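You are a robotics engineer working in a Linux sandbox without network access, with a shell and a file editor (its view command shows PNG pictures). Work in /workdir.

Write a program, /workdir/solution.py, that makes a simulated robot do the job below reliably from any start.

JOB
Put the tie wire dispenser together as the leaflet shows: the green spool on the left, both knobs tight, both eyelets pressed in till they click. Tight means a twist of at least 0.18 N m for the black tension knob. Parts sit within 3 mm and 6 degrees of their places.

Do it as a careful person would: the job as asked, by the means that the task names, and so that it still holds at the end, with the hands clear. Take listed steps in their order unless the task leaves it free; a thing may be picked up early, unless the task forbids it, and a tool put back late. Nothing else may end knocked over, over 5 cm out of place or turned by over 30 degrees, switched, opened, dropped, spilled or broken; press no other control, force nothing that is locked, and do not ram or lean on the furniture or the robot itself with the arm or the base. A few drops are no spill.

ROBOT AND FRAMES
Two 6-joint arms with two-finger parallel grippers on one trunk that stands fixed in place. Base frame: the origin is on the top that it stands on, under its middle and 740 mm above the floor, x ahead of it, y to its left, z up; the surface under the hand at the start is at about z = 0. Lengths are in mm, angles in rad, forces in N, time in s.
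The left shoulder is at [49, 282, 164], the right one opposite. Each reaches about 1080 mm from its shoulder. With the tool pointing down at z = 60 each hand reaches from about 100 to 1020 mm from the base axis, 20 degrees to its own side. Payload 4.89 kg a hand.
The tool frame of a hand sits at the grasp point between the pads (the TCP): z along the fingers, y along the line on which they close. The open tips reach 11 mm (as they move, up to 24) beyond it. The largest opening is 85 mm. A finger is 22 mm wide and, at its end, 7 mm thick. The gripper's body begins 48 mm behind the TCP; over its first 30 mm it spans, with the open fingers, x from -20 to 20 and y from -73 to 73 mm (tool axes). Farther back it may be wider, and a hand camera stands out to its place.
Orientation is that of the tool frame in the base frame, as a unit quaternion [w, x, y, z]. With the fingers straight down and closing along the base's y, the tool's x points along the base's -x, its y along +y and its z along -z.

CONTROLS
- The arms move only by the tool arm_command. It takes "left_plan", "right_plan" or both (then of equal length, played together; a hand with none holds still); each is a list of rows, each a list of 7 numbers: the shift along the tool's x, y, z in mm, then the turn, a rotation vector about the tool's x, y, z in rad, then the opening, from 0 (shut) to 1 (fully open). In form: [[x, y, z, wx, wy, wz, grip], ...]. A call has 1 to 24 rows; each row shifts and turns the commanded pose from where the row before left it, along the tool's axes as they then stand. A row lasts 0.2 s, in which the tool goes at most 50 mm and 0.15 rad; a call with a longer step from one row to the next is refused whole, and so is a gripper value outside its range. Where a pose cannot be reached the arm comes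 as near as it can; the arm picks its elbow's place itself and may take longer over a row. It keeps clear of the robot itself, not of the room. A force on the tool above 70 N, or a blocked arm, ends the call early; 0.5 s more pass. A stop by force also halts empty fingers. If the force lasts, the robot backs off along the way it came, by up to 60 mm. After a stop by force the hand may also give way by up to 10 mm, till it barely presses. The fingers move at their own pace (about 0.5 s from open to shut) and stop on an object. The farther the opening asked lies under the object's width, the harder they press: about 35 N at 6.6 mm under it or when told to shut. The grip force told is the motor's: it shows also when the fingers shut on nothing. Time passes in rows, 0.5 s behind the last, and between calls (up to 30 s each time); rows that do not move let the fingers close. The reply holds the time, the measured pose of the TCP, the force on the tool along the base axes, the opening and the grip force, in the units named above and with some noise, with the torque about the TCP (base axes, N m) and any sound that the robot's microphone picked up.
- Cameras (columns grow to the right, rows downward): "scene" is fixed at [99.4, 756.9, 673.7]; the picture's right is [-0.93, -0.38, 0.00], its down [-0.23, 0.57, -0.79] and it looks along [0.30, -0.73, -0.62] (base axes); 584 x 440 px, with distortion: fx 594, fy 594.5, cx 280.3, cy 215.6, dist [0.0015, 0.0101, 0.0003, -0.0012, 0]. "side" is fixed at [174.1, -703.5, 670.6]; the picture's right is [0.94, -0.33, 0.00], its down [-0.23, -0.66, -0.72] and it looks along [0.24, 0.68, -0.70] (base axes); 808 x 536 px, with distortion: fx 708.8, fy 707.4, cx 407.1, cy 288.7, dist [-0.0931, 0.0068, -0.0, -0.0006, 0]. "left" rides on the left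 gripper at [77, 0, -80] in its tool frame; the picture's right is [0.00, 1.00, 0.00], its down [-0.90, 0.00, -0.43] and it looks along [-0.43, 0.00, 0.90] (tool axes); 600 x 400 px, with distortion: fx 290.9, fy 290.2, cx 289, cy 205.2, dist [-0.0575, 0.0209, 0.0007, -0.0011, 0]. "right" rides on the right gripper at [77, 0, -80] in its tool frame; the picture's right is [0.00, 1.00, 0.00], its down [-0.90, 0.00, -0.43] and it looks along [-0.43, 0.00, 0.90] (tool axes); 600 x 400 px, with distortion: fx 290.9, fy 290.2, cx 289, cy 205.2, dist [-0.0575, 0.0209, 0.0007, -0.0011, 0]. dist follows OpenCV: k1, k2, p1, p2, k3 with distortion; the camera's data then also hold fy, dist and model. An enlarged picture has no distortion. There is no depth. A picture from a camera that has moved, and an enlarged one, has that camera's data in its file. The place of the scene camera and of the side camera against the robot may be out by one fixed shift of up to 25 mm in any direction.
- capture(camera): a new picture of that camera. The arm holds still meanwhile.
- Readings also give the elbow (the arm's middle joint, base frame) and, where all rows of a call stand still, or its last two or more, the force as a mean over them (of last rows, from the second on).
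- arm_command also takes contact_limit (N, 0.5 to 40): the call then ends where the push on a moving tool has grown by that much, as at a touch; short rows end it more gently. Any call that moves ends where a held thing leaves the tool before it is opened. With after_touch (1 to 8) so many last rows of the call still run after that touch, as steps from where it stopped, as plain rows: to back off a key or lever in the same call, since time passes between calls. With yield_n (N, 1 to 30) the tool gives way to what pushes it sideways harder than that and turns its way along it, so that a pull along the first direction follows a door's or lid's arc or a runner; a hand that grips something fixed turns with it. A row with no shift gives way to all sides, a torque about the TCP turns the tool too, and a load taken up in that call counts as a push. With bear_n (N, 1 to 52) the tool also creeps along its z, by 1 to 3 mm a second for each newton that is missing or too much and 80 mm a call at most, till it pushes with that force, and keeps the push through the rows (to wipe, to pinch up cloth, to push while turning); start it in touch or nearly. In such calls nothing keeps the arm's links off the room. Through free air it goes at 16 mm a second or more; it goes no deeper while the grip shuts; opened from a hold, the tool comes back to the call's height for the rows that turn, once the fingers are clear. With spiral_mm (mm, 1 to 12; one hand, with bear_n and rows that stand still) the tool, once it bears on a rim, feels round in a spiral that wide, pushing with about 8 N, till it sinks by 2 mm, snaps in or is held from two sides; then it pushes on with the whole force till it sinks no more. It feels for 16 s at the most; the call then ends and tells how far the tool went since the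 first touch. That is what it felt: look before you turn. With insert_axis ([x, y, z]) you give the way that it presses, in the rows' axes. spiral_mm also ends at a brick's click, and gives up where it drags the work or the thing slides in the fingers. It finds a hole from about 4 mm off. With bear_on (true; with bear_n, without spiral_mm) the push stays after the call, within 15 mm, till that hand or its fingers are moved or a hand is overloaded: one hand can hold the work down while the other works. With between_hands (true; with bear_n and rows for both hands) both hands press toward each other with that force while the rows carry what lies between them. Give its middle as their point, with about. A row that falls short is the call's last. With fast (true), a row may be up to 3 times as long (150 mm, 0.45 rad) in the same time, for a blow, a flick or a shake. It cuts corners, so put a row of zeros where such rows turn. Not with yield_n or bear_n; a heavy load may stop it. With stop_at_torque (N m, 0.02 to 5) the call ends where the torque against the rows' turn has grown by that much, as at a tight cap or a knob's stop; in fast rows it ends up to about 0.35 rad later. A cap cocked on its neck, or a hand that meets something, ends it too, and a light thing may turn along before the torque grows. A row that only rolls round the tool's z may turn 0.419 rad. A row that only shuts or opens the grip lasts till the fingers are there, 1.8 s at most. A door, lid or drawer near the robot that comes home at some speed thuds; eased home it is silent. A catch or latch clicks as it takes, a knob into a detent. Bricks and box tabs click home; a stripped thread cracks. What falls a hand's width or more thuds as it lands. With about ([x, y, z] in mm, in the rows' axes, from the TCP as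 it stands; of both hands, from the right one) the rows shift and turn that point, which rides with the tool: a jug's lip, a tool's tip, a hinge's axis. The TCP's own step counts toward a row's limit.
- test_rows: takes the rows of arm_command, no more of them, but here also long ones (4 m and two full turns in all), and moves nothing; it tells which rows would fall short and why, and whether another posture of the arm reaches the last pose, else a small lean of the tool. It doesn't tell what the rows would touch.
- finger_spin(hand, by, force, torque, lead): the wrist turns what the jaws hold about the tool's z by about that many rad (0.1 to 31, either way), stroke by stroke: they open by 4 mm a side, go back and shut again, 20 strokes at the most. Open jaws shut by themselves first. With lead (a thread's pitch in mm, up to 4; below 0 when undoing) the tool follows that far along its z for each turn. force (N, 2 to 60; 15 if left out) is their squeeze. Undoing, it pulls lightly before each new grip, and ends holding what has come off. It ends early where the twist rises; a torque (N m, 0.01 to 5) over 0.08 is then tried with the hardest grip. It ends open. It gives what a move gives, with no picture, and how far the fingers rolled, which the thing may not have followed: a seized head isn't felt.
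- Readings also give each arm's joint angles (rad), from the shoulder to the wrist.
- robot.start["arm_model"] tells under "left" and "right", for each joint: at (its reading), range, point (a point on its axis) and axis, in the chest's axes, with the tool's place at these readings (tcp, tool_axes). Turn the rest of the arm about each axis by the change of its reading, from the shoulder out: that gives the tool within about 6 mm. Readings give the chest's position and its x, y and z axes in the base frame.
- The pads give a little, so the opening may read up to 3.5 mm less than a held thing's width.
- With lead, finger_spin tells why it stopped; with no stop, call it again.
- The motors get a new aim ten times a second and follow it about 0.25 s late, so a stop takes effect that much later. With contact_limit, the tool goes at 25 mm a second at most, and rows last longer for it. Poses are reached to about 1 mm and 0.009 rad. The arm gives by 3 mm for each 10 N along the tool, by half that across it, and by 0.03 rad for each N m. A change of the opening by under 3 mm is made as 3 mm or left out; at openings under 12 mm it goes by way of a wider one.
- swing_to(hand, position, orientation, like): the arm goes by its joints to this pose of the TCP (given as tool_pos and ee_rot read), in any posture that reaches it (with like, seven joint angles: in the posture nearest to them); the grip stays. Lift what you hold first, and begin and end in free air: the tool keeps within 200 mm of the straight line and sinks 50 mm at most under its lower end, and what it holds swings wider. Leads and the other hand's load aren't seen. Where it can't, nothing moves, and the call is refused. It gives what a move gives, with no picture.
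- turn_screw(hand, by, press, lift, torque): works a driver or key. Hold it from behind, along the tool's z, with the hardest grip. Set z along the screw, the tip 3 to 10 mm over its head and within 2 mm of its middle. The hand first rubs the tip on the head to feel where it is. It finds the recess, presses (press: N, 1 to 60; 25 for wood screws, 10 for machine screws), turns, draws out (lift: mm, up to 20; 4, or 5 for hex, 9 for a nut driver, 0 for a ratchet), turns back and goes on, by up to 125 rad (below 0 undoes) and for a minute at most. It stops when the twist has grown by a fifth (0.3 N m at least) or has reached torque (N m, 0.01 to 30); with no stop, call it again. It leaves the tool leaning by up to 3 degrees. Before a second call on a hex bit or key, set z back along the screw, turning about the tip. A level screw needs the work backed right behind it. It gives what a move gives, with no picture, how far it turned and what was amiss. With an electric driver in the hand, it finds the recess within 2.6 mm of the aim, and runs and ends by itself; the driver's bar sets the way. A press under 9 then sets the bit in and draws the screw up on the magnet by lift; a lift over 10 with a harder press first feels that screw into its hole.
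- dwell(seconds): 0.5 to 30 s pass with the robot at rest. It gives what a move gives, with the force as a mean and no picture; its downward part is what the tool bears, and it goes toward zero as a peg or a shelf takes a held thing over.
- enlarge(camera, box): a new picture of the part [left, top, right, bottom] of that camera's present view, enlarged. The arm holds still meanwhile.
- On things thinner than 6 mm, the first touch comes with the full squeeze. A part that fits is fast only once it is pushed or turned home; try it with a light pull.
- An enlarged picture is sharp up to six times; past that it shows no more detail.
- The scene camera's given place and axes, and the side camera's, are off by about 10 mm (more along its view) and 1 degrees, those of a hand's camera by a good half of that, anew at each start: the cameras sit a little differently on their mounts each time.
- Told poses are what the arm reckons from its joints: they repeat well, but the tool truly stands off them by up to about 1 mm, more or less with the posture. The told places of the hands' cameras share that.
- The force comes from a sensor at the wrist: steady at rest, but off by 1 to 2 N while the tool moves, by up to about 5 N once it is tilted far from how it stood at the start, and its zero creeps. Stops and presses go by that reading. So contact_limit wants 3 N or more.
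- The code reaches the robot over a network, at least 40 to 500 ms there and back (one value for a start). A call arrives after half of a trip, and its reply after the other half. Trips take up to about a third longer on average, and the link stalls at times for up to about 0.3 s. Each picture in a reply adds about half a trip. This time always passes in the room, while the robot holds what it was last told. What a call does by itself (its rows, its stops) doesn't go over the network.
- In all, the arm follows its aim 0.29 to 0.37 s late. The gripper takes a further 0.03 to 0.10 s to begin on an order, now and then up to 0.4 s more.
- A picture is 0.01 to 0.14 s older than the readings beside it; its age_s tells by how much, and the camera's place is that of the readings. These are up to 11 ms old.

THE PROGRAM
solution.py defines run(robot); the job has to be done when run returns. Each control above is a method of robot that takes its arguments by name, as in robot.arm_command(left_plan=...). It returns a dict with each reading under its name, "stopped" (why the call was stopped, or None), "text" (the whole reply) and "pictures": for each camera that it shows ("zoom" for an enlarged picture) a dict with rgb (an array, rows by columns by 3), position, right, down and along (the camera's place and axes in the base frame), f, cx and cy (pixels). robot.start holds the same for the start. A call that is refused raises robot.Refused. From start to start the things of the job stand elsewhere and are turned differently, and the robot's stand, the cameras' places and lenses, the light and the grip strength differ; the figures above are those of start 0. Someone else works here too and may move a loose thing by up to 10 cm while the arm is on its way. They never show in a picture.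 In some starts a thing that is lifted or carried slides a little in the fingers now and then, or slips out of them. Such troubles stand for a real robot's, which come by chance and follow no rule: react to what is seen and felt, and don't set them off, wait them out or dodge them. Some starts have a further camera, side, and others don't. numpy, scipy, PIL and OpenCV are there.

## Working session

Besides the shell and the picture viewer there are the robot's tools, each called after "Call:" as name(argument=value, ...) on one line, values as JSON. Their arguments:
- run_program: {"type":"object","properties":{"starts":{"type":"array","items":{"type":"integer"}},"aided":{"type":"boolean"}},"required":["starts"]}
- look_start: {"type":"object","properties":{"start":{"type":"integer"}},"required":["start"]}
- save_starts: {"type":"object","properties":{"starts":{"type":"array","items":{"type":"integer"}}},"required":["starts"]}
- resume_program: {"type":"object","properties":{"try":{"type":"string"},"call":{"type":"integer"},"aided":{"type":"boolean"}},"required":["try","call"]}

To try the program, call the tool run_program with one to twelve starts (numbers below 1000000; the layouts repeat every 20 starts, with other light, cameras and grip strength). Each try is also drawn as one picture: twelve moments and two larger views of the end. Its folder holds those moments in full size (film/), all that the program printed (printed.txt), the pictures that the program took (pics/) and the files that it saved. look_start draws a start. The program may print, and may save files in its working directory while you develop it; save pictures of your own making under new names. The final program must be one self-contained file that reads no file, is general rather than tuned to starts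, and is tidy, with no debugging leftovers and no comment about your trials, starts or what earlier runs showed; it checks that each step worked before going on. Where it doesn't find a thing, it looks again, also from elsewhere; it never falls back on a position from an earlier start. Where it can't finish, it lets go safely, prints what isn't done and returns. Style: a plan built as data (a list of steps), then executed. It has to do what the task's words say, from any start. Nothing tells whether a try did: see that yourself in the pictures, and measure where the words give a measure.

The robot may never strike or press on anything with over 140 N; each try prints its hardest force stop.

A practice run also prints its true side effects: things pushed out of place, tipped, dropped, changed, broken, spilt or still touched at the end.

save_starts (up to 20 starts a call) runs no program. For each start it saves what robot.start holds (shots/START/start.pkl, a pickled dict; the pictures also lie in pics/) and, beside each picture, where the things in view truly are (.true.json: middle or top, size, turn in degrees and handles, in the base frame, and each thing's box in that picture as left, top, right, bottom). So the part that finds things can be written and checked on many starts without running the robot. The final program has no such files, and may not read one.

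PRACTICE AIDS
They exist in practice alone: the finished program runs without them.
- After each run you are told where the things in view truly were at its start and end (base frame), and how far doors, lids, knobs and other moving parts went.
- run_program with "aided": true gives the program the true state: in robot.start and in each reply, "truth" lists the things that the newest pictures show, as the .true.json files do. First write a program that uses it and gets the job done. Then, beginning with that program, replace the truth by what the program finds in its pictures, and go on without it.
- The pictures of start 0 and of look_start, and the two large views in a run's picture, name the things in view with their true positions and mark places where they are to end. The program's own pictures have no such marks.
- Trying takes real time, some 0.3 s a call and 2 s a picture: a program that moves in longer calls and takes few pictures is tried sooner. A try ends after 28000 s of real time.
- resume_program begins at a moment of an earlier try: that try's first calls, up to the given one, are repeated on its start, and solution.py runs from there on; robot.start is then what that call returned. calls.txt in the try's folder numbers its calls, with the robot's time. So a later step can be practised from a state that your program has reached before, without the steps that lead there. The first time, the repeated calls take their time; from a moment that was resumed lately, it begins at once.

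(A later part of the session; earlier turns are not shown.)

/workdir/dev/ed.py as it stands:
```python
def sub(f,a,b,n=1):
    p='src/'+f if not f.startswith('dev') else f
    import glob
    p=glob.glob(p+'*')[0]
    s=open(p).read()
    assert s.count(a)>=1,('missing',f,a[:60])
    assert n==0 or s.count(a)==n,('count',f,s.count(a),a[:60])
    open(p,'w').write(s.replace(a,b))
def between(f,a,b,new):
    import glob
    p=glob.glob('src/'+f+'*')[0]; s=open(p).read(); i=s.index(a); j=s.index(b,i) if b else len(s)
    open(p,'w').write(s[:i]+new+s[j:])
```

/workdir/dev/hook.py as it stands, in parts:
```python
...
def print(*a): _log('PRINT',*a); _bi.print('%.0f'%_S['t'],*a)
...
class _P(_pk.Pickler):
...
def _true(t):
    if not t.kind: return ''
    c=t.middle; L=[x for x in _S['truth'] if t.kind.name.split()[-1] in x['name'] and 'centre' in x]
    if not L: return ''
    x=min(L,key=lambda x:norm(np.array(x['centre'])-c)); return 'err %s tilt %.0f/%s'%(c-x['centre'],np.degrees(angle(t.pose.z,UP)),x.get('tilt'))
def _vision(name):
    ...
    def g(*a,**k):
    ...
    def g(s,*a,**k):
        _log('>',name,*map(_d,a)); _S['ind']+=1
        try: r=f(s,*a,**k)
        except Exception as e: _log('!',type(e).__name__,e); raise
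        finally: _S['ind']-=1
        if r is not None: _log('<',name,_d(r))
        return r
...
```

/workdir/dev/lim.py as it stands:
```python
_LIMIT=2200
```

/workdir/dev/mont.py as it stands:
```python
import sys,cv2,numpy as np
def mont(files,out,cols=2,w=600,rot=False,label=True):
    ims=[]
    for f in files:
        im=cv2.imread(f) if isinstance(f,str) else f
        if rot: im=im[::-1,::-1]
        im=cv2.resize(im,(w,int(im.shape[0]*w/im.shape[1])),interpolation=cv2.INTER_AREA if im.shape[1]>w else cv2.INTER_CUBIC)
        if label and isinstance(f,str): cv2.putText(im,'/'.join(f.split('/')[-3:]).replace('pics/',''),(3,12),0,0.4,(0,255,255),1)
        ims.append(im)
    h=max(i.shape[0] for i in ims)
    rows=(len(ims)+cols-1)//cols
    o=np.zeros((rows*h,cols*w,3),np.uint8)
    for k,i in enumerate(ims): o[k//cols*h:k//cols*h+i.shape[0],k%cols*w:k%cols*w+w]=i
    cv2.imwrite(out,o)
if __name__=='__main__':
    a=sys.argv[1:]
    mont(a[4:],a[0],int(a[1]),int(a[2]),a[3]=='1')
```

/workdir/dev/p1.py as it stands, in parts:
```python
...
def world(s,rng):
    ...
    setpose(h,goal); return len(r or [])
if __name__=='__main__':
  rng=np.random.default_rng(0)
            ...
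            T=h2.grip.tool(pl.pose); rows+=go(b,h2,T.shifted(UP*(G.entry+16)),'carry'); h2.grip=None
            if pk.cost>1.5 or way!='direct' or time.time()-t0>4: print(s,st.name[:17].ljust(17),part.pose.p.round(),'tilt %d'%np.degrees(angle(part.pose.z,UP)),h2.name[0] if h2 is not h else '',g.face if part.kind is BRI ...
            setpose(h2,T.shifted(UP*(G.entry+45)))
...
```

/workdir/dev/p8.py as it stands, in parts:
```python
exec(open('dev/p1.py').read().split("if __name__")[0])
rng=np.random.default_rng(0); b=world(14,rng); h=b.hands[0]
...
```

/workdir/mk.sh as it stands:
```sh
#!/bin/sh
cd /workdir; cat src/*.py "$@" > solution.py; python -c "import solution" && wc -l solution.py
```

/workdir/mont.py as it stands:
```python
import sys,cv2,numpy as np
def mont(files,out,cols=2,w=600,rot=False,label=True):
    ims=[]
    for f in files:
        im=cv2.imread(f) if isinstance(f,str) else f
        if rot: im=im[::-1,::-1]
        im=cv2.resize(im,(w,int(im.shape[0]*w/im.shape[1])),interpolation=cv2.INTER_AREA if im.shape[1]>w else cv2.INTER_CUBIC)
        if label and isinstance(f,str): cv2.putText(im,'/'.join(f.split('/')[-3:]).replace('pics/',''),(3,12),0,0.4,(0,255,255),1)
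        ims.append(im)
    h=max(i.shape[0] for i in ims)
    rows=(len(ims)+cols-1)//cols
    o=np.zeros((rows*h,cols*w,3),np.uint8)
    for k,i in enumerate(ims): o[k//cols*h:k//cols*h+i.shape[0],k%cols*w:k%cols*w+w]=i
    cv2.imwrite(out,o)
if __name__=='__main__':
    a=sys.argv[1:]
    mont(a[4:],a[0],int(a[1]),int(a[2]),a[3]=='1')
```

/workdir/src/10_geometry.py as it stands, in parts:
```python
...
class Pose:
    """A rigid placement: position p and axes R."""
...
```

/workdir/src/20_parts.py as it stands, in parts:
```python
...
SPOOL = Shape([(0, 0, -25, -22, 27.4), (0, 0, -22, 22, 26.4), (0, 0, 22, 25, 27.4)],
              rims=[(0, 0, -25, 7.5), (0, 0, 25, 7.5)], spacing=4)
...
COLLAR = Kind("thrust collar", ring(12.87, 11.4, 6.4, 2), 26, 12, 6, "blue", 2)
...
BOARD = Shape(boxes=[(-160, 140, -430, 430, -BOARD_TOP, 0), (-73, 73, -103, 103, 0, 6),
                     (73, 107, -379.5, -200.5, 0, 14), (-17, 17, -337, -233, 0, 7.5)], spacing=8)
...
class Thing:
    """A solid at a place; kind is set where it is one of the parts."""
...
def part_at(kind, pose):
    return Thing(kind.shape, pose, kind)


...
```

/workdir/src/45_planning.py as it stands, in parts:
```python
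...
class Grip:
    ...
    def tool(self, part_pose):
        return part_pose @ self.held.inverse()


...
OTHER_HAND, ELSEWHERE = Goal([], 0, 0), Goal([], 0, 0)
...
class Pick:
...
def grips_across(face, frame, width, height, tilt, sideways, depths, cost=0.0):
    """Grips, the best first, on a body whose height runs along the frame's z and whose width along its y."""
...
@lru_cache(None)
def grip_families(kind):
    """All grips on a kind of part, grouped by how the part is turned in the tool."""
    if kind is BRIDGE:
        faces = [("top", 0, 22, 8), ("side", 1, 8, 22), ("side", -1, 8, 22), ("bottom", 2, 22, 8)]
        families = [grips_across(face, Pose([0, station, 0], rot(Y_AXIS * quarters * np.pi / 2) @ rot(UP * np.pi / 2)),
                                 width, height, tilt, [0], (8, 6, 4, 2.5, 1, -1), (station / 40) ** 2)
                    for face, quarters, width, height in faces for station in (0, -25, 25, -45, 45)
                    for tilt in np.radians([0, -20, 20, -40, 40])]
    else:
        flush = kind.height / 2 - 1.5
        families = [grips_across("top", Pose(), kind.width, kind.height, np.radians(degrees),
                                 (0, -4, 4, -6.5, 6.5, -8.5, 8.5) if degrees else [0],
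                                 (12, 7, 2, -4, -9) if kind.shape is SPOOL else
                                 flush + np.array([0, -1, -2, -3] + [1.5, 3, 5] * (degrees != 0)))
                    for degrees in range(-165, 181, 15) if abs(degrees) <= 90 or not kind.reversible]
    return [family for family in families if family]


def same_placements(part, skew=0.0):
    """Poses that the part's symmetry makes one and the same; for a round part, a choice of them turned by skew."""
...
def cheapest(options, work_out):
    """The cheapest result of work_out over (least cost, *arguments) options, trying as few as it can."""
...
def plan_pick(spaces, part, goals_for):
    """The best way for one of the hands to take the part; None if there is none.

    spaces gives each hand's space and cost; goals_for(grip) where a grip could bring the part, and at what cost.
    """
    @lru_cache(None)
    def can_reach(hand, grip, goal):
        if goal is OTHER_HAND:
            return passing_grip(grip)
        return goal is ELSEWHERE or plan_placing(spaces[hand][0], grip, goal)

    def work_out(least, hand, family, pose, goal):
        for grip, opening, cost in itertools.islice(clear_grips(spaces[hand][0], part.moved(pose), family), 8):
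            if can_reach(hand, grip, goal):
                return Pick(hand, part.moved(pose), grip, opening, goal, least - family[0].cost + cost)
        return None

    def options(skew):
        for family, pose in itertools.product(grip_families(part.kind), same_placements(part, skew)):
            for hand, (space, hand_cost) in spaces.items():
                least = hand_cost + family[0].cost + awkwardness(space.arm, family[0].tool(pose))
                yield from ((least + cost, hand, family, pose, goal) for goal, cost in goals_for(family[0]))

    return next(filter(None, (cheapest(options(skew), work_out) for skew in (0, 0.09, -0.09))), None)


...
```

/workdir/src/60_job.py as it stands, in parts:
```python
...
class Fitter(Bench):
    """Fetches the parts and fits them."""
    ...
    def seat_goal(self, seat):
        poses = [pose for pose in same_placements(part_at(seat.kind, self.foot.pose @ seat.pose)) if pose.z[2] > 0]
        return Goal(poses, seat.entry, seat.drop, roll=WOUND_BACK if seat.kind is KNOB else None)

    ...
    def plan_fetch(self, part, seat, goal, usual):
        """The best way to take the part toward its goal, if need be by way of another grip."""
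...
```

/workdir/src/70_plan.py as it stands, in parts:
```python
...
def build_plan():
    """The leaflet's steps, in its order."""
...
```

```bash
cd /workdir && cat > /tmp/e1.py <<'EOF'
exec(open('dev/ed.py').read())
sub('45','''def grip_families(kind):
    """All grips on a kind of part, grouped by how the part is turned in the tool."""''','''def grip_families(kind, fine=False):
    """All grips on a kind of part, grouped by how the part is turned in the tool; if fine, those in between too."""''')
sub('45','''        flush = kind.height / 2 - 1.5
        families = [grips_across("top", Pose(), kind.width, kind.height, np.radians(degrees),
                                 (0, -4, 4, -6.5, 6.5, -8.5, 8.5) if degrees else [0],
                                 (12, 7, 2, -4, -9) if kind.shape is SPOOL else
                                 flush + np.array([0, -1, -2, -3] + [1.5, 3, 5] * (degrees != 0)))
                    for degrees in range(-165, 181, 15) if abs(degrees) <= 90 or not kind.reversible]''','''        flush = kind.height / 2 - 1.5
        families = [grips_across("top", Pose(), kind.width, kind.height, np.radians(degrees),
                                 (0, -4, 4, -6.5, 6.5, -8.5, 8.5) + (-10, 10) * fine if degrees else [0],
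                                 (12, 7, 2, -4, -9) if kind.shape is SPOOL else
                                 flush + np.array([0, -1, -2, -3] + [1.5, 3, 5] * (degrees != 0) + [-4, -5] * fine))
                    for degrees in np.arange(180, -180, -7.5 if fine else -15)
                    if abs(degrees) <= 90 or not kind.reversible]''')
sub('45','''    def options(skew):
        for family, pose in itertools.product(grip_families(part.kind), same_placements(part, skew)):''','''    def options(fine, skew):
        for family, pose in itertools.product(grip_families(part.kind, fine), same_placements(part, skew)):''')
sub('45','''    return next(filter(None, (cheapest(options(skew), work_out) for skew in (0, 0.09, -0.09))), None)''','''    searches = itertools.product((False, True), (0, 0.09, -0.09))
    return next(filter(None, (cheapest(options(*search), work_out) for search in searches)), None)''')
EOF
python /tmp/e1.py; sed -i 's/np.arange(180, -180, -7.5 if fine else -15)/np.arange(-165, 181, 7.5 if fine else 15)/' src/45_planning.py
./mk.sh dev/hook.py dev/lim.py; cat dev/base.py | head -20
cat > dev/p9.py <<'EOF'
exec(open('dev/p1.py').read().split("if __name__")[0])
rng=np.random.default_rng(int(sys.argv[1])); b=world(14,rng); h=b.hands[0]
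plan=[x.seat for x in build_plan() if x.action is Fitter.place]; seat=[x for x in plan if x.kind is COLLAR][1]; b.filled=plan[:plan.index(seat)]
b.board=Thing(BOARD,Pose([374.35,30.2,14]))
for i in range(int(sys.argv[2])):
    part=part_at(COLLAR,Pose(np.array([199.1,335.8,5.9])+rng.uniform(-1.5,1.5,3)*[1,1,.5])); b.loose=[part]; t0=time.time(); goal=b.seat_goal(seat)
    try:
        pk=b.plan_fetch(part,seat,goal,h); g=pk.grip
        print(part.pose.p.round(1),'tilt %.0f'%np.degrees(g.tilt),g.held.p.round(1),'gc %.1f play %d cost %.1f'%(g.cost,pk.opening-g.width,pk.cost),'direct' if pk.goal is goal else 'ELSE' if pk.goal is ELSEWHERE else 'stage','%.1fs'%(time.time()-t0))
    except Mishap as e: print(part.pose.p.round(1),'FAIL','%.1fs'%(time.time()-t0))
EOF
(python dev/p9.py 1 10 > /tmp/a.txt &  python dev/p9.py 2 10 > /tmp/b.txt; wait); cat /tmp/a.txt /tmp/b.txt
```

```text
2118 solution.py
import pickle,sys,glob,time
sys.path.insert(0,'dev')
from mont import mont
for f in sorted(glob.glob('src/*.py')): exec(compile(open(f).read(),f,'exec'))
np.set_printoptions(precision=2,suppress=True,linewidth=200)
_vi=View.__init__
def _init(s,picture,*a,**k): _vi(s,picture,*a,**k); s.rgb=picture['rgb']
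View.__init__=_init
def draw(v,things,text=''):
    im=(255*(v.rgb[...,::-1]/255.)**.7).astype(np.uint8).copy()
    for t in things:
        for u in v.outline(t)[1]: cv2.circle(im,tuple((u*16).astype(int)),22,(0,255,0),-1,cv2.LINE_AA,4)
    cv2.putText(im,text,(4,24),0,.8,(0,255,255),2)
    return im
def runs(): return sorted(glob.glob('runs/*_start*/truth.pkl'))
def load(f): return pickle.load(open(f.replace('truth','log'),'rb')),pickle.load(open(f,'rb'))
CAL=pickle.load(open('dev/cal.pkl','rb'))
def kind_of(t):
    n=t['name']
    for k,K in (('green',GREEN_SPOOL),('bare',BARE_SPOOL),('pad',PAD),('collar',COLLAR),('knob',KNOB),('eyelet',EYELET),('bridge',BRIDGE)):Traceback (most recent call last):
  File "/workdir/dev/p9.py", line 8, in <module>
    pk=b.plan_fetch(part,seat,goal,h); g=pk.grip
  File "src/60_job.py", line 88, in plan_fetch
    pick = plan_pick(spaces, part, goals_for)
  File "src/45_planning.py", line 200, in plan_pick
    return next(filter(None, (cheapest(options(*search), work_out) for search in searches)), None)
  File "src/45_planning.py", line 200, in <genexpr>
    return next(filter(None, (cheapest(options(*search), work_out) for search in searches)), None)
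                              ~~~~~~~~^^^^^^^^^^^^^^^^^^^^^^^^^^^^
  File "src/45_planning.py", line 118, in cheapest
    for least, *arguments in sorted(options, key=lambda option: option[0]):
                             ~~~~~~^^^^^^^^^^^^^^^^^^^^^^^^^^^^^^^^^^^^^^^
  File "src/45_planning.py", line 194, in options
    for family, pose in itertools.product(grip_families(part.kind, fine), same_placements(part, skew)):
                                          ~~~~~~~~~~~~~^^^^^^^^^^^^^^^^^
  File "src/45_planning.py", line 88, in grip_families
    flush + np.array([0, -1, -2, -3] + [1.5, 3, 5] * (degrees != 0) + [-4, -5] * fine))
                                       ~~~~~~~~~~~~^~~~~~~~~~~~~~~~
TypeError: can't multiply sequence by non-int of type 'numpy.bool'
Traceback (most recent call last):
  File "/workdir/dev/p9.py", line 8, in <module>
    pk=b.plan_fetch(part,seat,goal,h); g=pk.grip
  File "src/60_job.py", line 88, in plan_fetch
    pick = plan_pick(spaces, part, goals_for)
  File "src/45_planning.py", line 200, in plan_pick
    return next(filter(None, (cheapest(options(*search), work_out) for search in searches)), None)
  File "src/45_planning.py", line 200, in <genexpr>
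    return next(filter(None, (cheapest(options(*search), work_out) for search in searches)), None)
                              ~~~~~~~~^^^^^^^^^^^^^^^^^^^^^^^^^^^^
  File "src/45_planning.py", line 118, in cheapest
    for least, *arguments in sorted(options, key=lambda option: option[0]):
                             ~~~~~~^^^^^^^^^^^^^^^^^^^^^^^^^^^^^^^^^^^^^^^
  File "src/45_planning.py", line 194, in options
    for family, pose in itertools.product(grip_families(part.kind, fine), same_placements(part, skew)):
                                          ~~~~~~~~~~~~~^^^^^^^^^^^^^^^^^
  File "src/45_planning.py", line 88, in grip_families
    flush + np.array([0, -1, -2, -3] + [1.5, 3, 5] * (degrees != 0) + [-4, -5] * fine))
                                       ~~~~~~~~~~~~^~~~~~~~~~~~~~~~
TypeError: can't multiply sequence by non-int of type 'numpy.bool'
```

```bash
cd /workdir && cat > /tmp/e1.py <<'EOF'
exec(open('dev/ed.py').read())
between('45','''        flush = kind.height / 2 - 1.5
''','''    return [family for family in families if family]''','''        flush = kind.height / 2 - 1.5
        sideways = (0, -4, 4, -6.5, 6.5, -8.5, 8.5) + (-10, 10) * fine
        depths = [0, -1, -2, -3] + [-4, -5] * fine
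        families = [grips_across("top", Pose(), kind.width, kind.height, np.radians(degrees),
                                 sideways if degrees else [0],
                                 (12, 7, 2, -4, -9) if kind.shape is SPOOL else
                                 flush + np.array(depths + [1.5, 3, 5] if degrees else depths))
                    for degrees in np.arange(-165, 181, 7.5 if fine else 15)
                    if abs(degrees) <= 90 or not kind.reversible]
''')
EOF
python /tmp/e1.py; ./mk.sh dev/hook.py dev/lim.py
(python dev/p9.py 1 10 > /tmp/a.txt &  python dev/p9.py 2 10 > /tmp/b.txt; wait); cat /tmp/a.txt /tmp/b.txt
```

```text
2120 solution.py
[200.5 336.2   6.2] tilt 45 [-8.5  0.  20.3] gc 0.5 play 18 cost 2.8 direct 1.1s
[199.2 335.2   5.7] tilt 45 [-8.5  0.  21.3] gc 0.6 play 18 cost 2.9 direct 1.0s
[200.4 334.9   6.6] tilt 45 [-8.5  0.  20.3] gc 0.5 play 18 cost 2.8 direct 1.1s
[199.9 335.4   6.1] tilt 45 [-8.5  0.  20.3] gc 0.5 play 18 cost 2.8 direct 0.9s
[198.7 335.4   5.9] tilt 45 [-8.5  0.  21.3] gc 0.6 play 18 cost 2.9 direct 0.8s
[197.7 335.8   6.6] tilt 45 [-8.5  0.  20.3] gc 0.5 play 18 cost 2.8 direct 1.0s
[198.5 336.5   5.8] tilt 45 [-8.5  0.  21.3] gc 0.6 play 18 cost 2.9 direct 1.1s
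[198.2 337.    5.2] tilt 45 [-8.5  0.  22.3] gc 1.4 play 18 cost 3.6 direct 1.2s
[198.5 337.3   5.5] tilt 45 [-8.5  0.  21.3] gc 0.6 play 18 cost 2.9 direct 0.9s
[200.1 336.1   6.4] tilt 45 [-8.5  0.  20.3] gc 0.5 play 18 cost 2.8 direct 1.0s
[199.8 337.2   5.6] tilt 45 [-8.5  0.  21.3] gc 0.6 play 18 cost 2.9 direct 1.1s
[198.4 335.6   5.6] tilt 45 [-8.5  0.  21.3] gc 0.6 play 18 cost 2.9 direct 1.2s
[199.6 337.2   5.4] tilt 45 [-8.5  0.  21.3] gc 0.6 play 18 cost 2.9 direct 0.9s
[199.2 336.3   5.9] tilt 45 [-8.5  0.  21.3] gc 0.6 play 18 cost 2.9 direct 1.0s
[200.3 336.5   6.5] tilt 45 [-8.5  0.  20.3] gc 0.5 play 18 cost 2.8 direct 0.9s
[197.9 334.9   5.2] tilt 45 [-8.5  0.  22.3] gc 1.4 play 18 cost 3.6 direct 1.3s
[200.1 337.2   5.2] tilt 45 [-8.5  0.  22.3] gc 1.4 play 18 cost 3.6 direct 1.1s
[200.  336.5   6.5] tilt 45 [-8.5  0.  20.3] gc 0.5 play 18 cost 2.8 direct 1.0s
[198.4 336.4   5.5] tilt 45 [-8.5  0.  21.3] gc 0.6 play 18 cost 2.9 direct 1.1s
[197.8 336.5   5.2] tilt 45 [-8.5  0.  22.3] gc 1.4 play 18 cost 3.6 direct 1.2s
```

```bash
cd /workdir && cat dev/hook.py dev/lim.py; ls runs/024_start314; grep -v "^ *[0-9.]* *arm" runs/024_start314/log.txt | head -120 | cut -c1-220
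```

```text
# ======== development hook ========
import pickle as _pk, time as _tm, traceback as _tb, os as _os, io as _io, builtins as _bi
np.set_printoptions(precision=1,suppress=True,linewidth=220)
_G=globals(); _S={'n':0,'call':0,'t':0,'depth':0,'truth':[],'f':None,'ind':0}
def _log(*a):
    if _S['f'] is None: _S['f']=open('log.txt','w')
    _bi.print('%6.1f'%_S['t'],' '*_S['ind'],*a,file=_S['f'],flush=True)
def print(*a): _log('PRINT',*a); _bi.print('%.0f'%_S['t'],*a)
def _d(x):
    if isinstance(x,Pose): return '%s z%s'%(x.p,np.array2string(x.z,precision=3))
    if isinstance(x,Thing): return '<%s %s>'%(x.kind.name if x.kind else 'thing',_d(x.pose))
    if isinstance(x,Hand): return x.name
    if isinstance(x,Seat): return '<seat %s %+d>'%(x.kind.name,x.pose.p[1])
    if isinstance(x,Kind): return x.name
    if isinstance(x,Grip): return '<%s tau %.0f held %s>'%(x.face,np.degrees(x.tilt),_d(x.held))
    if isinstance(x,Goal): return 'OTHER' if x is OTHER_HAND else 'ELSEWHERE' if x is ELSEWHERE else '<goal %s>'%x.poses[0].p
    if isinstance(x,Pick): return '<pick %s %s open %.0f %s cost %.1f>'%(x.hand.name,_d(x.grip),x.opening,_d(x.goal),x.cost)
    if isinstance(x,Placing): return '<placing %s drop %.0f>'%(x.pose.p,x.drop)
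    if isinstance(x,View): return 'view'
    if isinstance(x,(list,tuple)): return '[%s]'%', '.join(map(_d,x)) if len(x)<4 else '[%d]'%len(x)
    if isinstance(x,float): return '%.2f'%x
    return str(x)[:60]
class _P(_pk.Pickler):
    def persistent_id(s,o):
        if isinstance(o,Kind): return ('K',KINDS.index(o))
        if isinstance(o,Shape):
            for i,k in enumerate(KINDS):
                if o is k.shape: return ('S',i)
            for n in ('FOOT','BOARD','HAND'):
                if o is _G[n]: return ('G',n)
            return ('N',o.rods.tolist(),o.boxes.reshape(-1,6).tolist(),o.spacing)
        if isinstance(o,View):
            p=dict(o.picture); p['rgb']=cv2.imencode('.png',p['rgb'])[1]
            return ('V',p,(o.mount.p,o.mount.R),o.reference,o.screens,getattr(o,'tool',None))
        if isinstance(o,Thing): return ('T',o.shape,o.pose,o.kind)
        if isinstance(o,Pose): return ('P',o.p.tolist(),o.R.tolist())
_vi=View.__init__
def _init(s,picture,mount=Pose(),reference=(0,0,0),screens=()):
    _vi(s,picture,mount,reference,screens); s.picture,s.mount,s.reference=picture,mount,reference
View.__init__=_init
def _draw(v,things,text):
    im=(255*(v.picture['rgb'][...,::-1]/255.)**.7).astype(np.uint8).copy()
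    for t,c in things:
        for u in v.outline(t)[1]: cv2.circle(im,tuple((u*16).astype(int)),18,c,-1,cv2.LINE_AA,4)
    cv2.putText(im,text,(4,24),0,.7,(0,255,255),2); return im
def _true(t):
    if not t.kind: return ''
    c=t.middle; L=[x for x in _S['truth'] if t.kind.name.split()[-1] in x['name'] and 'centre' in x]
    if not L: return ''
    x=min(L,key=lambda x:norm(np.array(x['centre'])-c)); return 'err %s tilt %.0f/%s'%(c-x['centre'],np.degrees(angle(t.pose.z,UP)),x.get('tilt'))
def _vision(name):
    f=_G[name]
    def g(*a,**k):
        _S['depth']+=1; t0=_tm.process_time()
        try: r=f(*a,**k)
        finally: _S['depth']-=1
        if _S['depth']==0:
            _S['n']+=1; n=_S['n']; views=a[1] if isinstance(a[1],list) else [a[1]]; g0=a[0][0] if isinstance(a[0],list) else a[0]
            t=r[0] if isinstance(r,tuple) else r
            _log('#%03d'%n,name,_d(g0),'->',_d(t),*(['m',' '.join('%.2f'%v.match(t) for v in views),_true(t)] if t else []),_d(r[1]) if isinstance(r,tuple) else '','%.1fs'%(_tm.process_time()-t0))
            b=_io.BytesIO(); _P(b).dump((name,a,k,r,_S['truth'])); open('v%03d.pkl'%n,'wb').write(b.getvalue())
            cv2.imwrite('v%03d.jpg'%n,_draw(views[-1],[(t,(0,255,0))] if t else [(g0,(0,0,255))],'%d %s %s'%(n,name,g0.kind.name if g0.kind else '')))
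        return r
    _G[name]=g
for _n in ('recognise','refit','fit_held','calibrate'): _vision(_n)
def _trace(cls,name):
    f=getattr(cls,name)
    def g(s,*a,**k):
        _log('>',name,*map(_d,a)); _S['ind']+=1
        try: r=f(s,*a,**k)
        except Exception as e: _log('!',type(e).__name__,e); raise
        finally: _S['ind']-=1
        if r is not None: _log('<',name,_d(r))
        return r
    setattr(cls,name,g)
for _c in (Bench,Fitter):
    for _n,_f in list(vars(_c).items()):
        if callable(_f) and _n not in ('__init__','other','mounted','things','space','look','missing','go_to','park','seat_goal','free_spots','staging_goal','try_travel','as_held','follow_leads','look_closely'): _trace(_c,_n)
class _Robot:
    def __init__(s,r): s._r=r; s.start=r.start; s.Refused=r.Refused
    def __getattr__(s,n):
        f=getattr(s._r,n)
        def g(**k):
            _S['call']+=1
            try: r=f(**k)
            except s.Refused as e: _log('c%d'%_S['call'],n,'REFUSED',e); raise
            _S['t']=r.get('time',_S['t']); _S['truth']=r.get('truth') or _S['truth']
            h='left' if 'left_plan' in k or k.get('hand')=='left' else 'right'; o={a:b for a,b in k.items() if 'plan' not in a}
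            if n=='test_rows':
                if 'short' in r['text']: _log('c%d'%_S['call'],r['text'][:200])
            elif n!='enlarge':
                _log('c%d'%_S['call'],h[0].upper(),len(k.get(h+'_plan',[])) or n,o or '',np.array(r[h+'_tool_pos']),'F',np.array(r[h+'_ft_force']),'Tz %.3f'%r[h+'_ft_torque'][2],'w',r[h+'_grip_width'],'g',r[h+'_grip_force'],'j6 %.2f'%r[h+'_joint angles'][-1],r.get('heard') or '',r.get('stopped') or '',
                     r['text'].split('\n')[0][:300] if n!='arm_command' or 'spiral_mm' in k else '')
            if _S['t']>_LIMIT: raise SystemExit
            return r
        return g
_LIMIT=2500; _run=run
def run(robot):
    try: _run(_Robot(robot))
    except SystemExit: print('dev time limit')
    except Exception: _log(_tb.format_exc()); _bi.print(_tb.format_exc()[-900:])
_LIMIT=2200
calls.txt
film
film.png
log.txt
pics
printed.txt
solution.py
v001.jpg
v001.pkl
v002.jpg
v002.pkl
v003.jpg
v003.pkl
v004.jpg
v004.pkl
v005.jpg
v005.pkl
v006.jpg
v006.pkl
v007.jpg
v007.pkl
v008.jpg
v008.pkl
v009.jpg
v009.pkl
v010.jpg
v010.pkl
v011.jpg
v011.pkl
v012.jpg
v012.pkl
v013.jpg
v013.pkl
v014.jpg
v014.pkl
v015.jpg
v015.pkl
v016.jpg
v016.pkl
v017.jpg
v017.pkl
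v018.jpg
v018.pkl
v019.jpg
v019.pkl
v020.jpg
v020.pkl
v021.jpg
v021.pkl
v022.jpg
v022.pkl
v023.jpg
v023.pkl
v024.jpg
v024.pkl
v025.jpg
v025.pkl
v026.jpg
v026.pkl
v027.jpg
v027.pkl
v028.jpg
v028.pkl
v029.jpg
v029.pkl
v030.jpg
v030.pkl
v031.jpg
v031.pkl
v032.jpg
v032.pkl
v033.jpg
v033.pkl
v034.jpg
v034.pkl
v035.jpg
v035.pkl
v036.jpg
v036.pkl
v037.jpg
v037.pkl
v038.jpg
v038.pkl
v039.jpg
v039.pkl
v040.jpg
v040.pkl
v041.jpg
v041.pkl
v042.jpg
v042.pkl
v043.jpg
v043.pkl
v044.jpg
v044.pkl
v045.jpg
v045.pkl
v046.jpg
v046.pkl
v047.jpg
v047.pkl
v048.jpg
v048.pkl
v049.jpg
v049.pkl
v050.jpg
v050.pkl
v051.jpg
v051.pkl
v052.jpg
v052.pkl
v053.jpg
v053.pkl
v054.jpg
v054.pkl
v055.jpg
v055.pkl
v056.jpg
v056.pkl
v057.jpg
v057.pkl
v058.jpg
v058.pkl
v059.jpg
v059.pkl
v060.jpg
v060.pkl
v061.jpg
v061.pkl
v062.jpg
v062.pkl
v063.jpg
v063.pkl
v064.jpg
v064.pkl
   0.0  > survey
   1.5   c1 L 4  [527.8 189.1 400.4] F [ 0.2  0.1 -0.6] Tz 0.010 w 85.1 g 0.1 j6 0.20   
   2.8   c2 R 3  [ 516.8 -217.9  400.3] F [-0.3 -0.6 -0.3] Tz 0.000 w 85.1 g 0.1 j6 0.14   
   2.8   > sight_foot
   2.8    > overlook 0
   5.2     c4 L 7  [345.  290.2 423.3] F [ 0.5 -0.4 -0.3] Tz -0.020 w 85.1 g 0.0 j6 -0.01   
   7.1     c6 R 6  [ 344.7 -289.8  423.2] F [ 0.9  0.1 -0.2] Tz 0.010 w 85.1 g 0.0 j6 -0.01   
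   7.1   > set_camera left
  10.1    c9 R 8  [ 369.6 -559.6  400.7] F [ 0.  -0.7 -0.4] Tz 0.010 w 85.1 g 0.1 j6 -0.83   
  12.8    c11 L 9  [408.1  40.3 275.2] F [-0.5  0.3  0.3] Tz 0.010 w 85.1 g 0.1 j6 0.43   
  16.1    c14 L 12  [364.2  70.1 186.7] F [ 0.3 -0.3 -0.1] Tz 0.010 w 85.1 g 0.1 j6 -0.74   
  19.4    c17 L 12  [306.8  40.2 174.4] F [ 0.3 -0.4 -1. ] Tz 0.030 w 85.1 g 0.1 j6 0.77   
  22.6    c20 L 12  [364.5  10.4 186.6] F [ 0.   0.1 -0.2] Tz 0.000 w 85.1 g 0.2 j6 1.97   
  22.6    #001 calibrate <thing [371.1  39.8  14.9] z[ 0. -0.  1.]> -> <thing [373.7  30.2  14. ] z[ 0. -0.  1.]> m 0.75 0.75 0.76 0.78  [-5.5  0.2  2.8] z[-0.006  0.003  1.   ] 1.2s
  22.6   > set_camera right
  28.4    c23 L 18  [370.  560.3 399.9] F [ 0.1  0.1 -0.4] Tz 0.010 w 85.1 g 0.0 j6 -0.83   
  32.8    c25 R 18  [406.6  40.  274.6] F [ 0.7 -0.9 -0.7] Tz -0.050 w 85.1 g 0.0 j6 0.54   
  36.1    c28 R 12  [362.6  10.1 186.4] F [ 0.2  0.  -0.1] Tz 0.010 w 85.1 g 0.0 j6 -0.60   
  39.4    c31 R 12  [305.8  39.9 173.7] F [-0.3 -1.7  0.4] Tz 0.080 w 85.1 g 0.1 j6 0.89   
  42.7    c34 R 12  [363.8  68.9 185.8] F [-0.3  0.3 -0.6] Tz 0.000 w 85.1 g 0.1 j6 2.08   
  42.7    #002 calibrate <thing [371.1  39.8  14.9] z[ 0. -0.  1.]> -> <thing [375.   30.2  14.4] z[ 0. -0.  1.]> m 0.75 0.74 0.72 0.77  [-0.1  1.8  1.5] z[-0.003  0.008  1.   ] 1.3s
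  42.7   > overlook 0
  47.4    c37 R 12  [ 368.9 -259.5  423.5] F [ 0.8  0.3 -0.2] Tz 0.010 w 85.1 g 0.0 j6 0.07   
  49.7    c39 L 8  [369.3 320.5 423.4] F [ 0.3 -0.1 -0.8] Tz 0.000 w 85.1 g 0.0 j6 -0.09   
  49.7   > search [7]
  49.7    > overlook 0
  49.7    #003 recognise <green spool [544.  410.5  22. ] z[0. 0. 1.]> -> <green spool [530.3 409.2  34.6] z[0.413 0.001 0.911]> m 0.78 err [-1.8  1.2  0.6] tilt 24/24  0.4s
  49.7    #004 recognise <bare spool [ 421.  -546.5   22. ] z[0. 0. 1.]> -> None  0.3s
  49.7    #005 recognise <bare spool [497.5 194.5  22. ] z[0. 0. 1.]> -> <bare spool [494.2 190.4  42.9] z[-0.  0.  1.]> m 0.85 err [-1.8  2.4  3.9] tilt 0/0  0.4s
  49.7    #006 recognise <brake pad [254.5 115.   22. ] z[0. 0. 1.]> -> <brake pad [254.7 115.3  20.1] z[0. 0. 1.]> m 0.96 err [0.7 1.3 1.1] tilt 0/0  0.4s
  49.7    #007 recognise <brake pad [326.5 427.   22. ] z[0. 0. 1.]> -> <brake pad [326.8 426.6  21.7] z[-0. -0.  1.]> m 0.97 err [-1.2 -0.4  2.7] tilt 0/0  0.3s
  49.7    #008 recognise <thrust collar [202.  335.5  22. ] z[0. 0. 1.]> -> <thrust collar [200.7 335.6  10.8] z[ 0. -0.  1.]> m 0.89 err [ 0.7 -0.4  4.8] tilt 0/0  0.4s
  49.7    #009 recognise <thrust collar [307. 172.  22.] z[0. 0. 1.]> -> <thrust collar [307.2 173.4  22.6] z[-0.  0.  1.]> m 0.89 err [0.2 1.4 2.6] tilt 0/0  0.4s
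  49.7    #010 recognise <guide bridge [ 383.2 -390.2   65. ] z[ 0.139 -0.004  0.99 ]> -> None  0.8s
  49.7    #011 recognise <guide bridge [ 301.6 -406.7   65. ] z[-0.067  0.123  0.99 ]> -> <guide bridge [ 302.9 -413.7   25. ] z[-0.855 -0.493  0.164]> m 0.80 err [1.3 1.7 1.9] tilt 81/81  0.7s
  49.7    #012 recognise <tension knob [ 205. -170.   22.] z[0. 0. 1.]> -> <tension knob [ 202.8 -166.9   14.5] z[-0.476 -0.008  0.879]> m 0.84 err [ 1.  -0.9  1.3] tilt 28/28  0.5s
  49.7    #013 recognise <tension knob [ 256.  -303.5   22. ] z[0. 0. 1.]> -> <tension knob [ 256.  -302.2   26.9] z[-0.  0.  1.]> m 0.86 err [ 2.  -0.2  2.4] tilt 0/0  0.6s
  49.7    #014 recognise <guide eyelet [380.5 152.5  22. ] z[0. 0. 1.]> -> None  0.5s
  49.7    #015 recognise <guide eyelet [ 335.5 -245.    22. ] z[0. 0. 1.]> -> <guide eyelet [ 334.8 -245.9   29.9] z[-0. -0.  1.]> m 0.80 err [0.8 0.1 3.4] tilt 0/0  0.4s
  49.7    #016 recognise <guide eyelet [ 326.5 -293.    22. ] z[0. 0. 1.]> -> <guide eyelet [ 327.3 -291.5   30.8] z[-0.  0.  1.]> m 0.79 err [1.3 0.5 4.3] tilt 0/0  0.6s
  49.7  > place <seat brake pad +48>
  49.7   > fetch <seat brake pad +48>
  49.7    > inspect left <brake pad [254.7 115.3  20.1] z[0. 0. 1.]>
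  67.6     c61 R 9  [ 369.8 -559.9  400.2] F [-0.1 -0.7  0.2] Tz -0.020 w 85.1 g 0.1 j6 -0.83   
  67.6     > travel left [265.7 108.9 135.6] z[-0.214  0.124 -0.969] 85.00
  70.6      c63 L 11  [266.3 109.5 136.1] F [0.6 0.2 0.3] Tz 0.030 w 85.1 g 0.1 j6 0.08   
  70.6     #017 recognise <brake pad [254.7 115.3  20.1] z[0. 0. 1.]> -> <brake pad [252.7 113.9  19.6] z[-0.  0.  1.]> m 0.97 err [-1.3 -0.1  0.6] tilt 0/0  0.3s
  70.6     > travel left [214.5  91.9 127.1] z[ 0.214  0.124 -0.969] 85.00
  74.1      c66 L 11  [215.2  92.4 127.1] F [ 0.8  0.  -0.4] Tz 0.010 w 85.1 g 0.0 j6 1.44   
  74.1     #018 recognise <brake pad [252.7 113.9  19.6] z[0. 0. 1.]> -> <brake pad [252.6 113.9  18.6] z[-0. -0.  1.]> m 0.95 0.92 err [-1.4 -0.1 -0.4] tilt 0/0  0.8s
  74.1    < inspect <brake pad [252.7 113.9  18.4] z[-0. -0.  1.]>
  74.1    > pick_up <brake pad [252.7 113.9  18.4] z[-0. -0.  1.]> <seat brake pad +48> <goal [401.3  78.4  34.7]> left
  74.1     > plan_fetch <brake pad [252.7 113.9  18.4] z[-0. -0.  1.]> <seat brake pad +48> <goal [401.3  78.4  34.7]> left
  74.1     < plan_fetch <pick left <top tau 0 held [ 0.   0.  19.2] z[ 0.  0. -1.]> open 60 <goal [401.3  78.4  34.7]> cost 0.2>
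  74.1     > grasp left <brake pad [252.7 113.9  18.4] z[-0. -0.  1.]> <top tau 0 held [ 0.   0.  19.2] z[ 0.  0. -1.]> 60 <brake pad [252.7 113.9  18.4] z[-0. -0.  1.]>
  74.1      > travel left [252.7 113.9  97.6] z[ 0.  0. -1.] 60 [[252.7 113.9  37.6] z[ 0.  0. -1.]]
  78.0       c69 L 10  [253.7 115.   98.3] F [ 0.  -0.2 -0.3] Tz 0.010 w 60.5 g 0.1 j6 0.10   
  78.0      #019 refit <brake pad [252.7 113.9  18.4] z[-0. -0.  1.]> -> <brake pad [252.7 114.1  18.4] z[-0. -0.  1.]> m 0.96 err [-1.3  0.1 -0.6] tilt 0/0  0.0s
  79.3      c71 L 2  [253.4 114.3  61.1] F [ 0.2 -0.5 -0.4] Tz 0.020 w 60.5 g 0.0 j6 0.11   
  81.2      c72 L 6 {'contact_limit': 6.0} [253.5 114.3  38.5] F [-0.1  0.3  0.2] Tz 0.010 w 60.5 g 0.1 j6 0.11   
  82.2      c73 L 1  [253.5 114.3  38.6] F [ 0.2  0.3 -0.3] Tz 0.000 w 41.6 g 30.3 j6 0.11   
  84.1     c74 L 6 {'contact_limit': 6.5} [253.5 114.4  63.6] F [ 0.2  0.2 -0.9] Tz -0.030 w 41.6 g 30.2 j6 0.11   
  84.1    < pick_up <pick left <top tau 0 held [ 0.   0.  19.2] z[ 0.  0. -1.]> open 60 <goal [401.3  78.4  34.7]> cost 0.2>
  84.1   < fetch left
  84.1   > put_in left <seat brake pad +48>
  84.1    > carry left <goal [401.3  78.4  34.7]>
  84.1     > hover left <goal [401.3  78.4  34.7]>
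  84.1      > travel left [428.2  62.9 148.9] z[-0.  0. -1.]
  86.8       c76 L 9  [428.7  62.6 150.1] F [-0.1  0.3 -0.6] Tz -0.010 w 41.6 g 30.3 j6 -0.02   
  86.8     < hover <placing [401.3  78.4  34.7] drop 15>
  86.8     > measure_load left
  86.8      #020 fit_held <brake pad [427.8  62.5 130.4] z[-0.002 -0.001  1.   ]> -> <brake pad [427.5  62.8 129.9] z[ 0.002 -0.004  1.   ]> m 0.90 err [-1.5 -0.2 -0.1] tilt 0/0  0.1s
  86.8     < measure_load 0.00
  86.8    < carry <placing [401.3  78.4  34.7] drop 15>
  86.8    > measure_dispenser left <seat brake pad +48>
  86.8     #021 refit <thing [373.7  30.2  14. ] z[ 0. -0.  1.]> -> <thing [373.6  29.9  13.9] z[ 0. -0.  1.]> m 0.77   0.1s
  86.8    < measure_dispenser [373.6  29.9  13.9] z[ 0. -0.  1.]
  88.4    c79 L 2  [401.4  78.6 150.7] F [ 0.5 -0.3 -0.7] Tz 0.000 w 41.6 g 30.2 j6 -0.02   
  89.3    c80 L 1  [401.3  78.6 137.8] F [ 0.5 -0.6 -0.2] Tz 0.010 w 41.6 g 30.6 j6 -0.02   
  93.2    c81 L 16 {'contact_limit': 5.5} [401.7  77.9  69.3] F [-0.1 -0.1 -0.4] Tz 0.020 w 41.6 g 30.5 j6 -0.02   
  93.2   > let_go left 124.00
  94.2    c82 L 1  [401.7  77.9  69.3] F [ 0.   0.1 -0.3] Tz 0.020 w 53.7 g 0.1 j6 -0.02   
  96.5    c83 L 8  [401.2  78.  193.2] F [ 0.5  0.  -0.9] Tz -0.010 w 53.7 g 0.0 j6 -0.02   
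  96.5   > find_seated left <seat brake pad +48>
  96.5    #022 refit <brake pad [400.7  78.1  34.4] z[ 0. -0.  1.]> -> <brake pad [400.7  78.5  34.9] z[ 0. -0.  1.]> m 0.97 err [-1.3  0.5 -0.1] tilt 0/0  0.0s
  96.5   < find_seated <brake pad [400.7  78.5  34.9] z[ 0. -0.  1.]>
  96.5  > place <seat brake pad -48>
  96.5   > fetch <seat brake pad -48>
  96.5    > inspect left <brake pad [326.8 426.6  21.7] z[-0. -0.  1.]>
  96.5     > travel left [361.8 426.6 132.5] z[-0.431  0.    -0.902] 85.00
  99.7      c86 L 11  [363.  426.3 132.5] F [ 0.5 -0.3  0.4] Tz -0.020 w 85.1 g 0.1 j6 -0.32   
  99.7     #023 recognise <brake pad [326.8 426.6  21.7] z[0. 0. 1.]> -> <brake pad [326.6 427.3  19.6] z[ 0. -0.  1.]> m 0.99 err [-1.4  0.3  0.6] tilt 0/0  0.2s
  99.7     > travel left [304.5 389.1 127.1] z[ 0.124  0.214 -0.969] 85.00
 103.0      c89 L 11  [306.  389.6 127.8] F [ 0.5 -0.3 -0.2] Tz 0.040 w 85.1 g 0.1 j6 0.77   
 103.0     #024 recognise <brake pad [326.6 427.3  19.6] z[0. 0. 1.]> -> <brake pad [326.6 427.1  18.7] z[-0. -0.  1.]> m 0.96 0.93 err [-1.4  0.1 -0.3] tilt 0/0  0.5s
 103.0    < inspect <brake pad [326.7 427.3  18.4] z[-0. -0.  1.]>
 103.0    > pick_up <brake pad [326.7 427.3  18.4] z[-0. -0.  1.]> <seat brake pad -48> <goal [402.  -17.6  34.7]> left
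 103.0     > plan_fetch <brake pad [326.7 427.3  18.4] z[-0. -0.  1.]> <seat brake pad -48> <goal [402.  -17.6  34.7]> left
 103.0     < plan_fetch <pick left <top tau 0 held [ 0.   0.  19.2] z[ 0.  0. -1.]> open 60 <goal [402.  -17.6  34.7]> cost 0.8>
 103.0     > grasp left <brake pad [326.7 427.3  18.4] z[-0. -0.  1.]> <top tau 0 held [ 0.   0.  19.2] z[ 0.  0. -1.]> 60 <brake pad [326.7 427.3  18.4] z[-0. -0.  1.]>
 103.0      > travel left [326.7 427.3  97.6] z[ 0.  0. -1.] 60 [[326.7 427.3  37.6] z[ 0.  0. -1.]]
 106.0       c92 L 4  [328.6 427.8  97.4] F [ 0.4  0.  -0.5] Tz 0.000 w 60.5 g 0.0 j6 0.76   
 106.0      #025 refit <brake pad [326.7 427.3  18.4] z[-0. -0.  1.]> -> <brake pad [326.7 426.9  18.5] z[-0. -0.  1.]> m 0.93 err [-1.3 -0.1 -0.5] tilt 0/0  0.0s
 107.2      c94 L 2  [328.1 426.6  60.8] F [-0.4  0.2 -0.3] Tz 0.010 w 60.5 g 0.0 j6 0.76   
 109.1      c95 L 6 {'contact_limit': 6.0} [328.  426.8  38. ] F [-0.2 -0.2 -0.5] Tz 0.000 w 60.5 g 0.0 j6 0.76   
 110.5      c96 L 1  [328.  426.8  38.3] F [-0.2  0.  -0.2] Tz 0.020 w 41.6 g 30.3 j6 0.77   
 112.4     c97 L 6 {'contact_limit': 6.5} [328.  426.5  63.4] F [ 0.  -0.2 -0.7] Tz -0.020 w 41.6 g 30.3 j6 0.77   
 112.4    < pick_up <pick left <top tau 0 held [ 0.   0.  19.2] z[ 0.  0. -1.]> open 60 <goal [402.  -17.6  34.7]> cost 0.8>
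 112.4   < fetch left
 112.4   > put_in left <seat brake pad -48>
 112.4    > carry left <goal [402.  -17.6  34.7]>
 112.4     > hover left <goal [402.  -17.6  34.7]>
 112.4      > travel left [423.9 -39.5 148.9] z[-0.  0. -1.]
 117.3       c99 L 20  [423.8 -40.2 150.1] F [ 0.3  0.5 -0.3] Tz 0.000 w 41.6 g 30.3 j6 -0.12   
 117.3     < hover <placing [402.  -17.6  34.7] drop 15>
 117.3     > measure_load left
 117.3      #026 fit_held <brake pad [422.8 -40.3 130.3] z[0.002 0.004 1.   ]> -> <brake pad [422.5 -40.2 130. ] z[0.001 0.004 1.   ]> m 0.89 err [-1.5 -0.2  0. ] tilt 0/0  0.1s
 117.3     < measure_load 0.00
 117.3    < carry <placing [402.  -17.6  34.7] drop 15>
 117.3    > measure_dispenser left <seat brake pad -48>
```

```bash
cd /workdir && awk '$1>=190 && $1<=260' runs/024_start314/log.txt | grep -v " c[0-9]" | cut -c1-200 | head -50
```

```text
 190.0   > find_seated left <seat bare spool -48>
 190.0    #040 refit <bare spool [401.  -18.5  64. ] z[ 0. -0.  1.]> -> <bare spool [400.8 -18.   65. ] z[ 0. -0.  1.]> m 0.87 err [-1.2  0.   1. ] tilt 0/0  0.1s
 190.0   < find_seated <bare spool [400.8 -18.   65. ] z[ 0. -0.  1.]>
 190.0  > place <seat thrust collar +48>
 190.0   > fetch <seat thrust collar +48>
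 190.0    > inspect left <thrust collar [200.7 335.6  10.8] z[ 0. -0.  1.]>
 190.0     > travel left [230.6 283.7 102.4] z[-0.322  0.558 -0.765] 85.00
 193.0     #041 recognise <thrust collar [200.7 335.6  10.8] z[0. 0. 1.]> -> <thrust collar [199.1 335.7   7.4] z[ 0. -0.  1.]> m 0.95 err [-0.9 -0.3  1.4] tilt 0/0  0.3s
 193.0     > travel left [238.7 335.7 109.4] z[-0.247  0.    -0.969] 85.00
 201.7     #042 recognise <thrust collar [199.1 335.7   7.4] z[0. 0. 1.]> -> <thrust collar [199.1 335.9   5.8] z[ 0. -0.  1.]> m 0.94 0.94 err [-0.9 -0.1 -0.2] tilt 0/0  0.6s
 201.7    < inspect <thrust collar [199.1 335.9   5.9] z[ 0. -0.  1.]>
 201.7    > pick_up <thrust collar [199.1 335.9   5.9] z[ 0. -0.  1.]> <seat thrust collar +48> <goal [401.3  78.4  95.2]> left
 201.7     > plan_fetch <thrust collar [199.1 335.9   5.9] z[ 0. -0.  1.]> <seat thrust collar +48> <goal [401.3  78.4  95.2]> left
 201.7      ! Mishap there is no room to grip the thrust collar
 201.7     ! Mishap there is no room to grip the thrust collar
 201.7    ! Mishap there is no room to grip the thrust collar
 201.7   ! Mishap there is no room to grip the thrust collar
 201.7  PRINT left thrust collar: there is no room to grip the thrust collar
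 201.7  > recover
 222.4  > place <seat thrust collar +48>
 222.4   > fetch <seat thrust collar +48>
 222.4    > inspect left <thrust collar [307.2 173.4  22.6] z[-0.  0.  1.]>
 222.4     > travel left [313.8 162.1 131.3] z[ 0.  0. -1.] 85.00
 225.2     #043 recognise <thrust collar [307.2 173.4  22.6] z[0. 0. 1.]> -> <thrust collar [306.  171.9  20.2] z[ 0. -0.  1.]> m 0.95 err [-1.  -0.1  0.2] tilt 0/0  0.3s
 225.2     > travel left [294.6 165.3 128.8] z[ 0.  0. -1.] 85.00
 229.2     #044 recognise <thrust collar [306.  171.9  20.2] z[0. 0. 1.]> -> <thrust collar [305.7 172.1  19.5] z[-0. -0.  1.]> m 0.94 0.95 err [-1.3  0.1 -0.5] tilt 0/0  0.7s
 229.2    < inspect <thrust collar [305.6 172.   19.9] z[-0. -0.  1.]>
 229.2    > pick_up <thrust collar [305.6 172.   19.9] z[-0. -0.  1.]> <seat thrust collar +48> <goal [401.3  78.4  95.2]> left
 229.2     > plan_fetch <thrust collar [305.6 172.   19.9] z[-0. -0.  1.]> <seat thrust collar +48> <goal [401.3  78.4  95.2]> left
 229.2     < plan_fetch <pick left <top tau 0 held [ 0.   0.  19.3] z[ 0.  0. -1.]> open 44 <goal [401.3  78.4  95.2]> cost 0.0>
 229.2     > grasp left <thrust collar [305.6 172.   19.9] z[-0. -0.  1.]> <top tau 0 held [ 0.   0.  19.3] z[ 0.  0. -1.]> 44 <thrust collar [305.6 172.   19.9] z[-0. -0.  1.]>
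 229.2      > travel left [305.6 172.   99.2] z[ 0.  0. -1.] 44 [[305.6 172.   39.2] z[ 0.  0. -1.]]
 232.9      #045 refit <thrust collar [305.6 172.   19.9] z[-0. -0.  1.]> -> <thrust collar [305.6 172.1  19.9] z[-0. -0.  1.]> m 0.96 err [-1.4  0.1 -0.1] tilt 0/0  0.0s
 238.9    < pick_up <pick left <top tau 0 held [ 0.   0.  19.3] z[ 0.  0. -1.]> open 44 <goal [401.3  78.4  95.2]> cost 0.0>
 238.9   < fetch left
 238.9   > put_in left <seat thrust collar +48>
 238.9    > carry left <goal [401.3  78.4  95.2]>
 238.9     > hover left <goal [401.3  78.4  95.2]>
 238.9      > travel left [421.2  66.9 150.5] z[-0.  0. -1.]
 241.4     < hover <placing [401.3  78.4  95.2] drop 0>
 241.4     > measure_load left
 241.4      #046 fit_held <thrust collar [420.8  66.6 131.3] z[0.004 0.001 1.   ]> -> <thrust collar [420.4  66.8 130.9] z[ 0.008 -0.001  1.   ]> m 0.84 err [-1.6 -0.2 -0.1] tilt 0/0  0.1s
 241.4     < measure_load 0.00
 241.4    < carry <placing [401.3  78.4  95.2] drop 0>
 241.4    > measure_dispenser left <seat thrust collar +48>
 241.4     #047 refit <thing [373.4  29.4  14. ] z[ 0. -0.  1.]> -> <thing [373.7  30.   14. ] z[-0. -0.  1.]> m 0.75   0.1s
 241.4    < measure_dispenser [373.7  30.   14. ] z[-0. -0.  1.]
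 246.0   > let_go left 65.00
 248.7   > find_seated left <seat thrust collar +48>
 248.7    #048 refit <thrust collar [400.8  78.1  95. ] z[-0. -0.  1.]> -> <thrust collar [400.7  77.9  95.7] z[-0. -0.  1.]> m 0.93 err [-1.3 -0.1  0.7] tilt 0/0  0.0s
```

```bash
cd /workdir && sed -n 20,60p dev/base.py; cat src/35_finding.py | sed -n '/def find_heaps/,/^def [a-z_]*(.*/p' | head -50; ls dev
```

```text
    for k,K in (('green',GREEN_SPOOL),('bare',BARE_SPOOL),('pad',PAD),('collar',COLLAR),('knob',KNOB),('eyelet',EYELET),('bridge',BRIDGE)):
        if k in n: return K
def mkview(f,l):
    c=CAL[f,l['hand']]; v=View(l['pic'],Pose(c[2],c[3]),REF.get((f,l['hand']),(0,0,0))); v.screens=[Thing(fingers(round(l['w'])),v.told@CAMERA.inverse())]; v.foot=Thing(FOOT,Pose(c[0],c[1])); return v
def directions(n,low):
    i=np.arange(n); z=1-(1-low)*i/(n-1); a=i*2.39996; r=np.sqrt(1-z*z); return np.stack([r*np.cos(a),r*np.sin(a),z],1)
REF={}
for _f in runs():
    _L,_T=load(_f)
    for _l in _L:
        if _l['tag']=='wide' and (_f,_l['hand']) in CAL: _w=mkview(_f,_l); REF[_f,_l['hand']]=wood_tone(_w,_w.foot)
def find_heaps(view, foot):
    """Boxes around the heaps of cloth that the picture shows."""
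    tones, shown = from_above(view)
    shown &= foot.shape.distance(foot.pose.local(GRID)) > 30
    return [Thing(Shape(boxes=[(-x, x, -y, y, 0, 45), (25 - x, x - 25, 25 - y, y - 25, 0, 130)], spacing=20),
                  Pose([*middle, 0], rot(UP * yaw)))
            for middle, sides, yaw in patches(shown & coloured(tones, "cloth"), 8000) for x, y in [sides / 2]]


def on_grid(view, points):
b1.py
b2.py
b3.py
b4.py
b5.py
base.py
c1.py
c2.py
c3.py
c4.py
c5.py
c6.py
c7.py
c8.py
c9.py
cal.pkl
cal.py
cal0.pkl
cal1.pkl
cal2.py
clean_v1.py
e1.py
e2.py
e3.py
e4.py
e5.py
e6.py
e7.py
ed.py
fits.pkl
h1.py
hook.py
k1.py
ld.py
lg.sh
lib0.py
lim.py
m.py
mont.py
p1.py
p2.py
p3.py
p4.py
p5.py
p6.py
p7.py
p8.py
p9.py
q1.py
q2.py
q3.py
q4.py
q5.py
q6.py
q7.py
r1.py
r2.py
r3.py
r4.py
reach.pkl
reachF.pkl
show.py
t.py
tq.py
v0.py
w1.py
```

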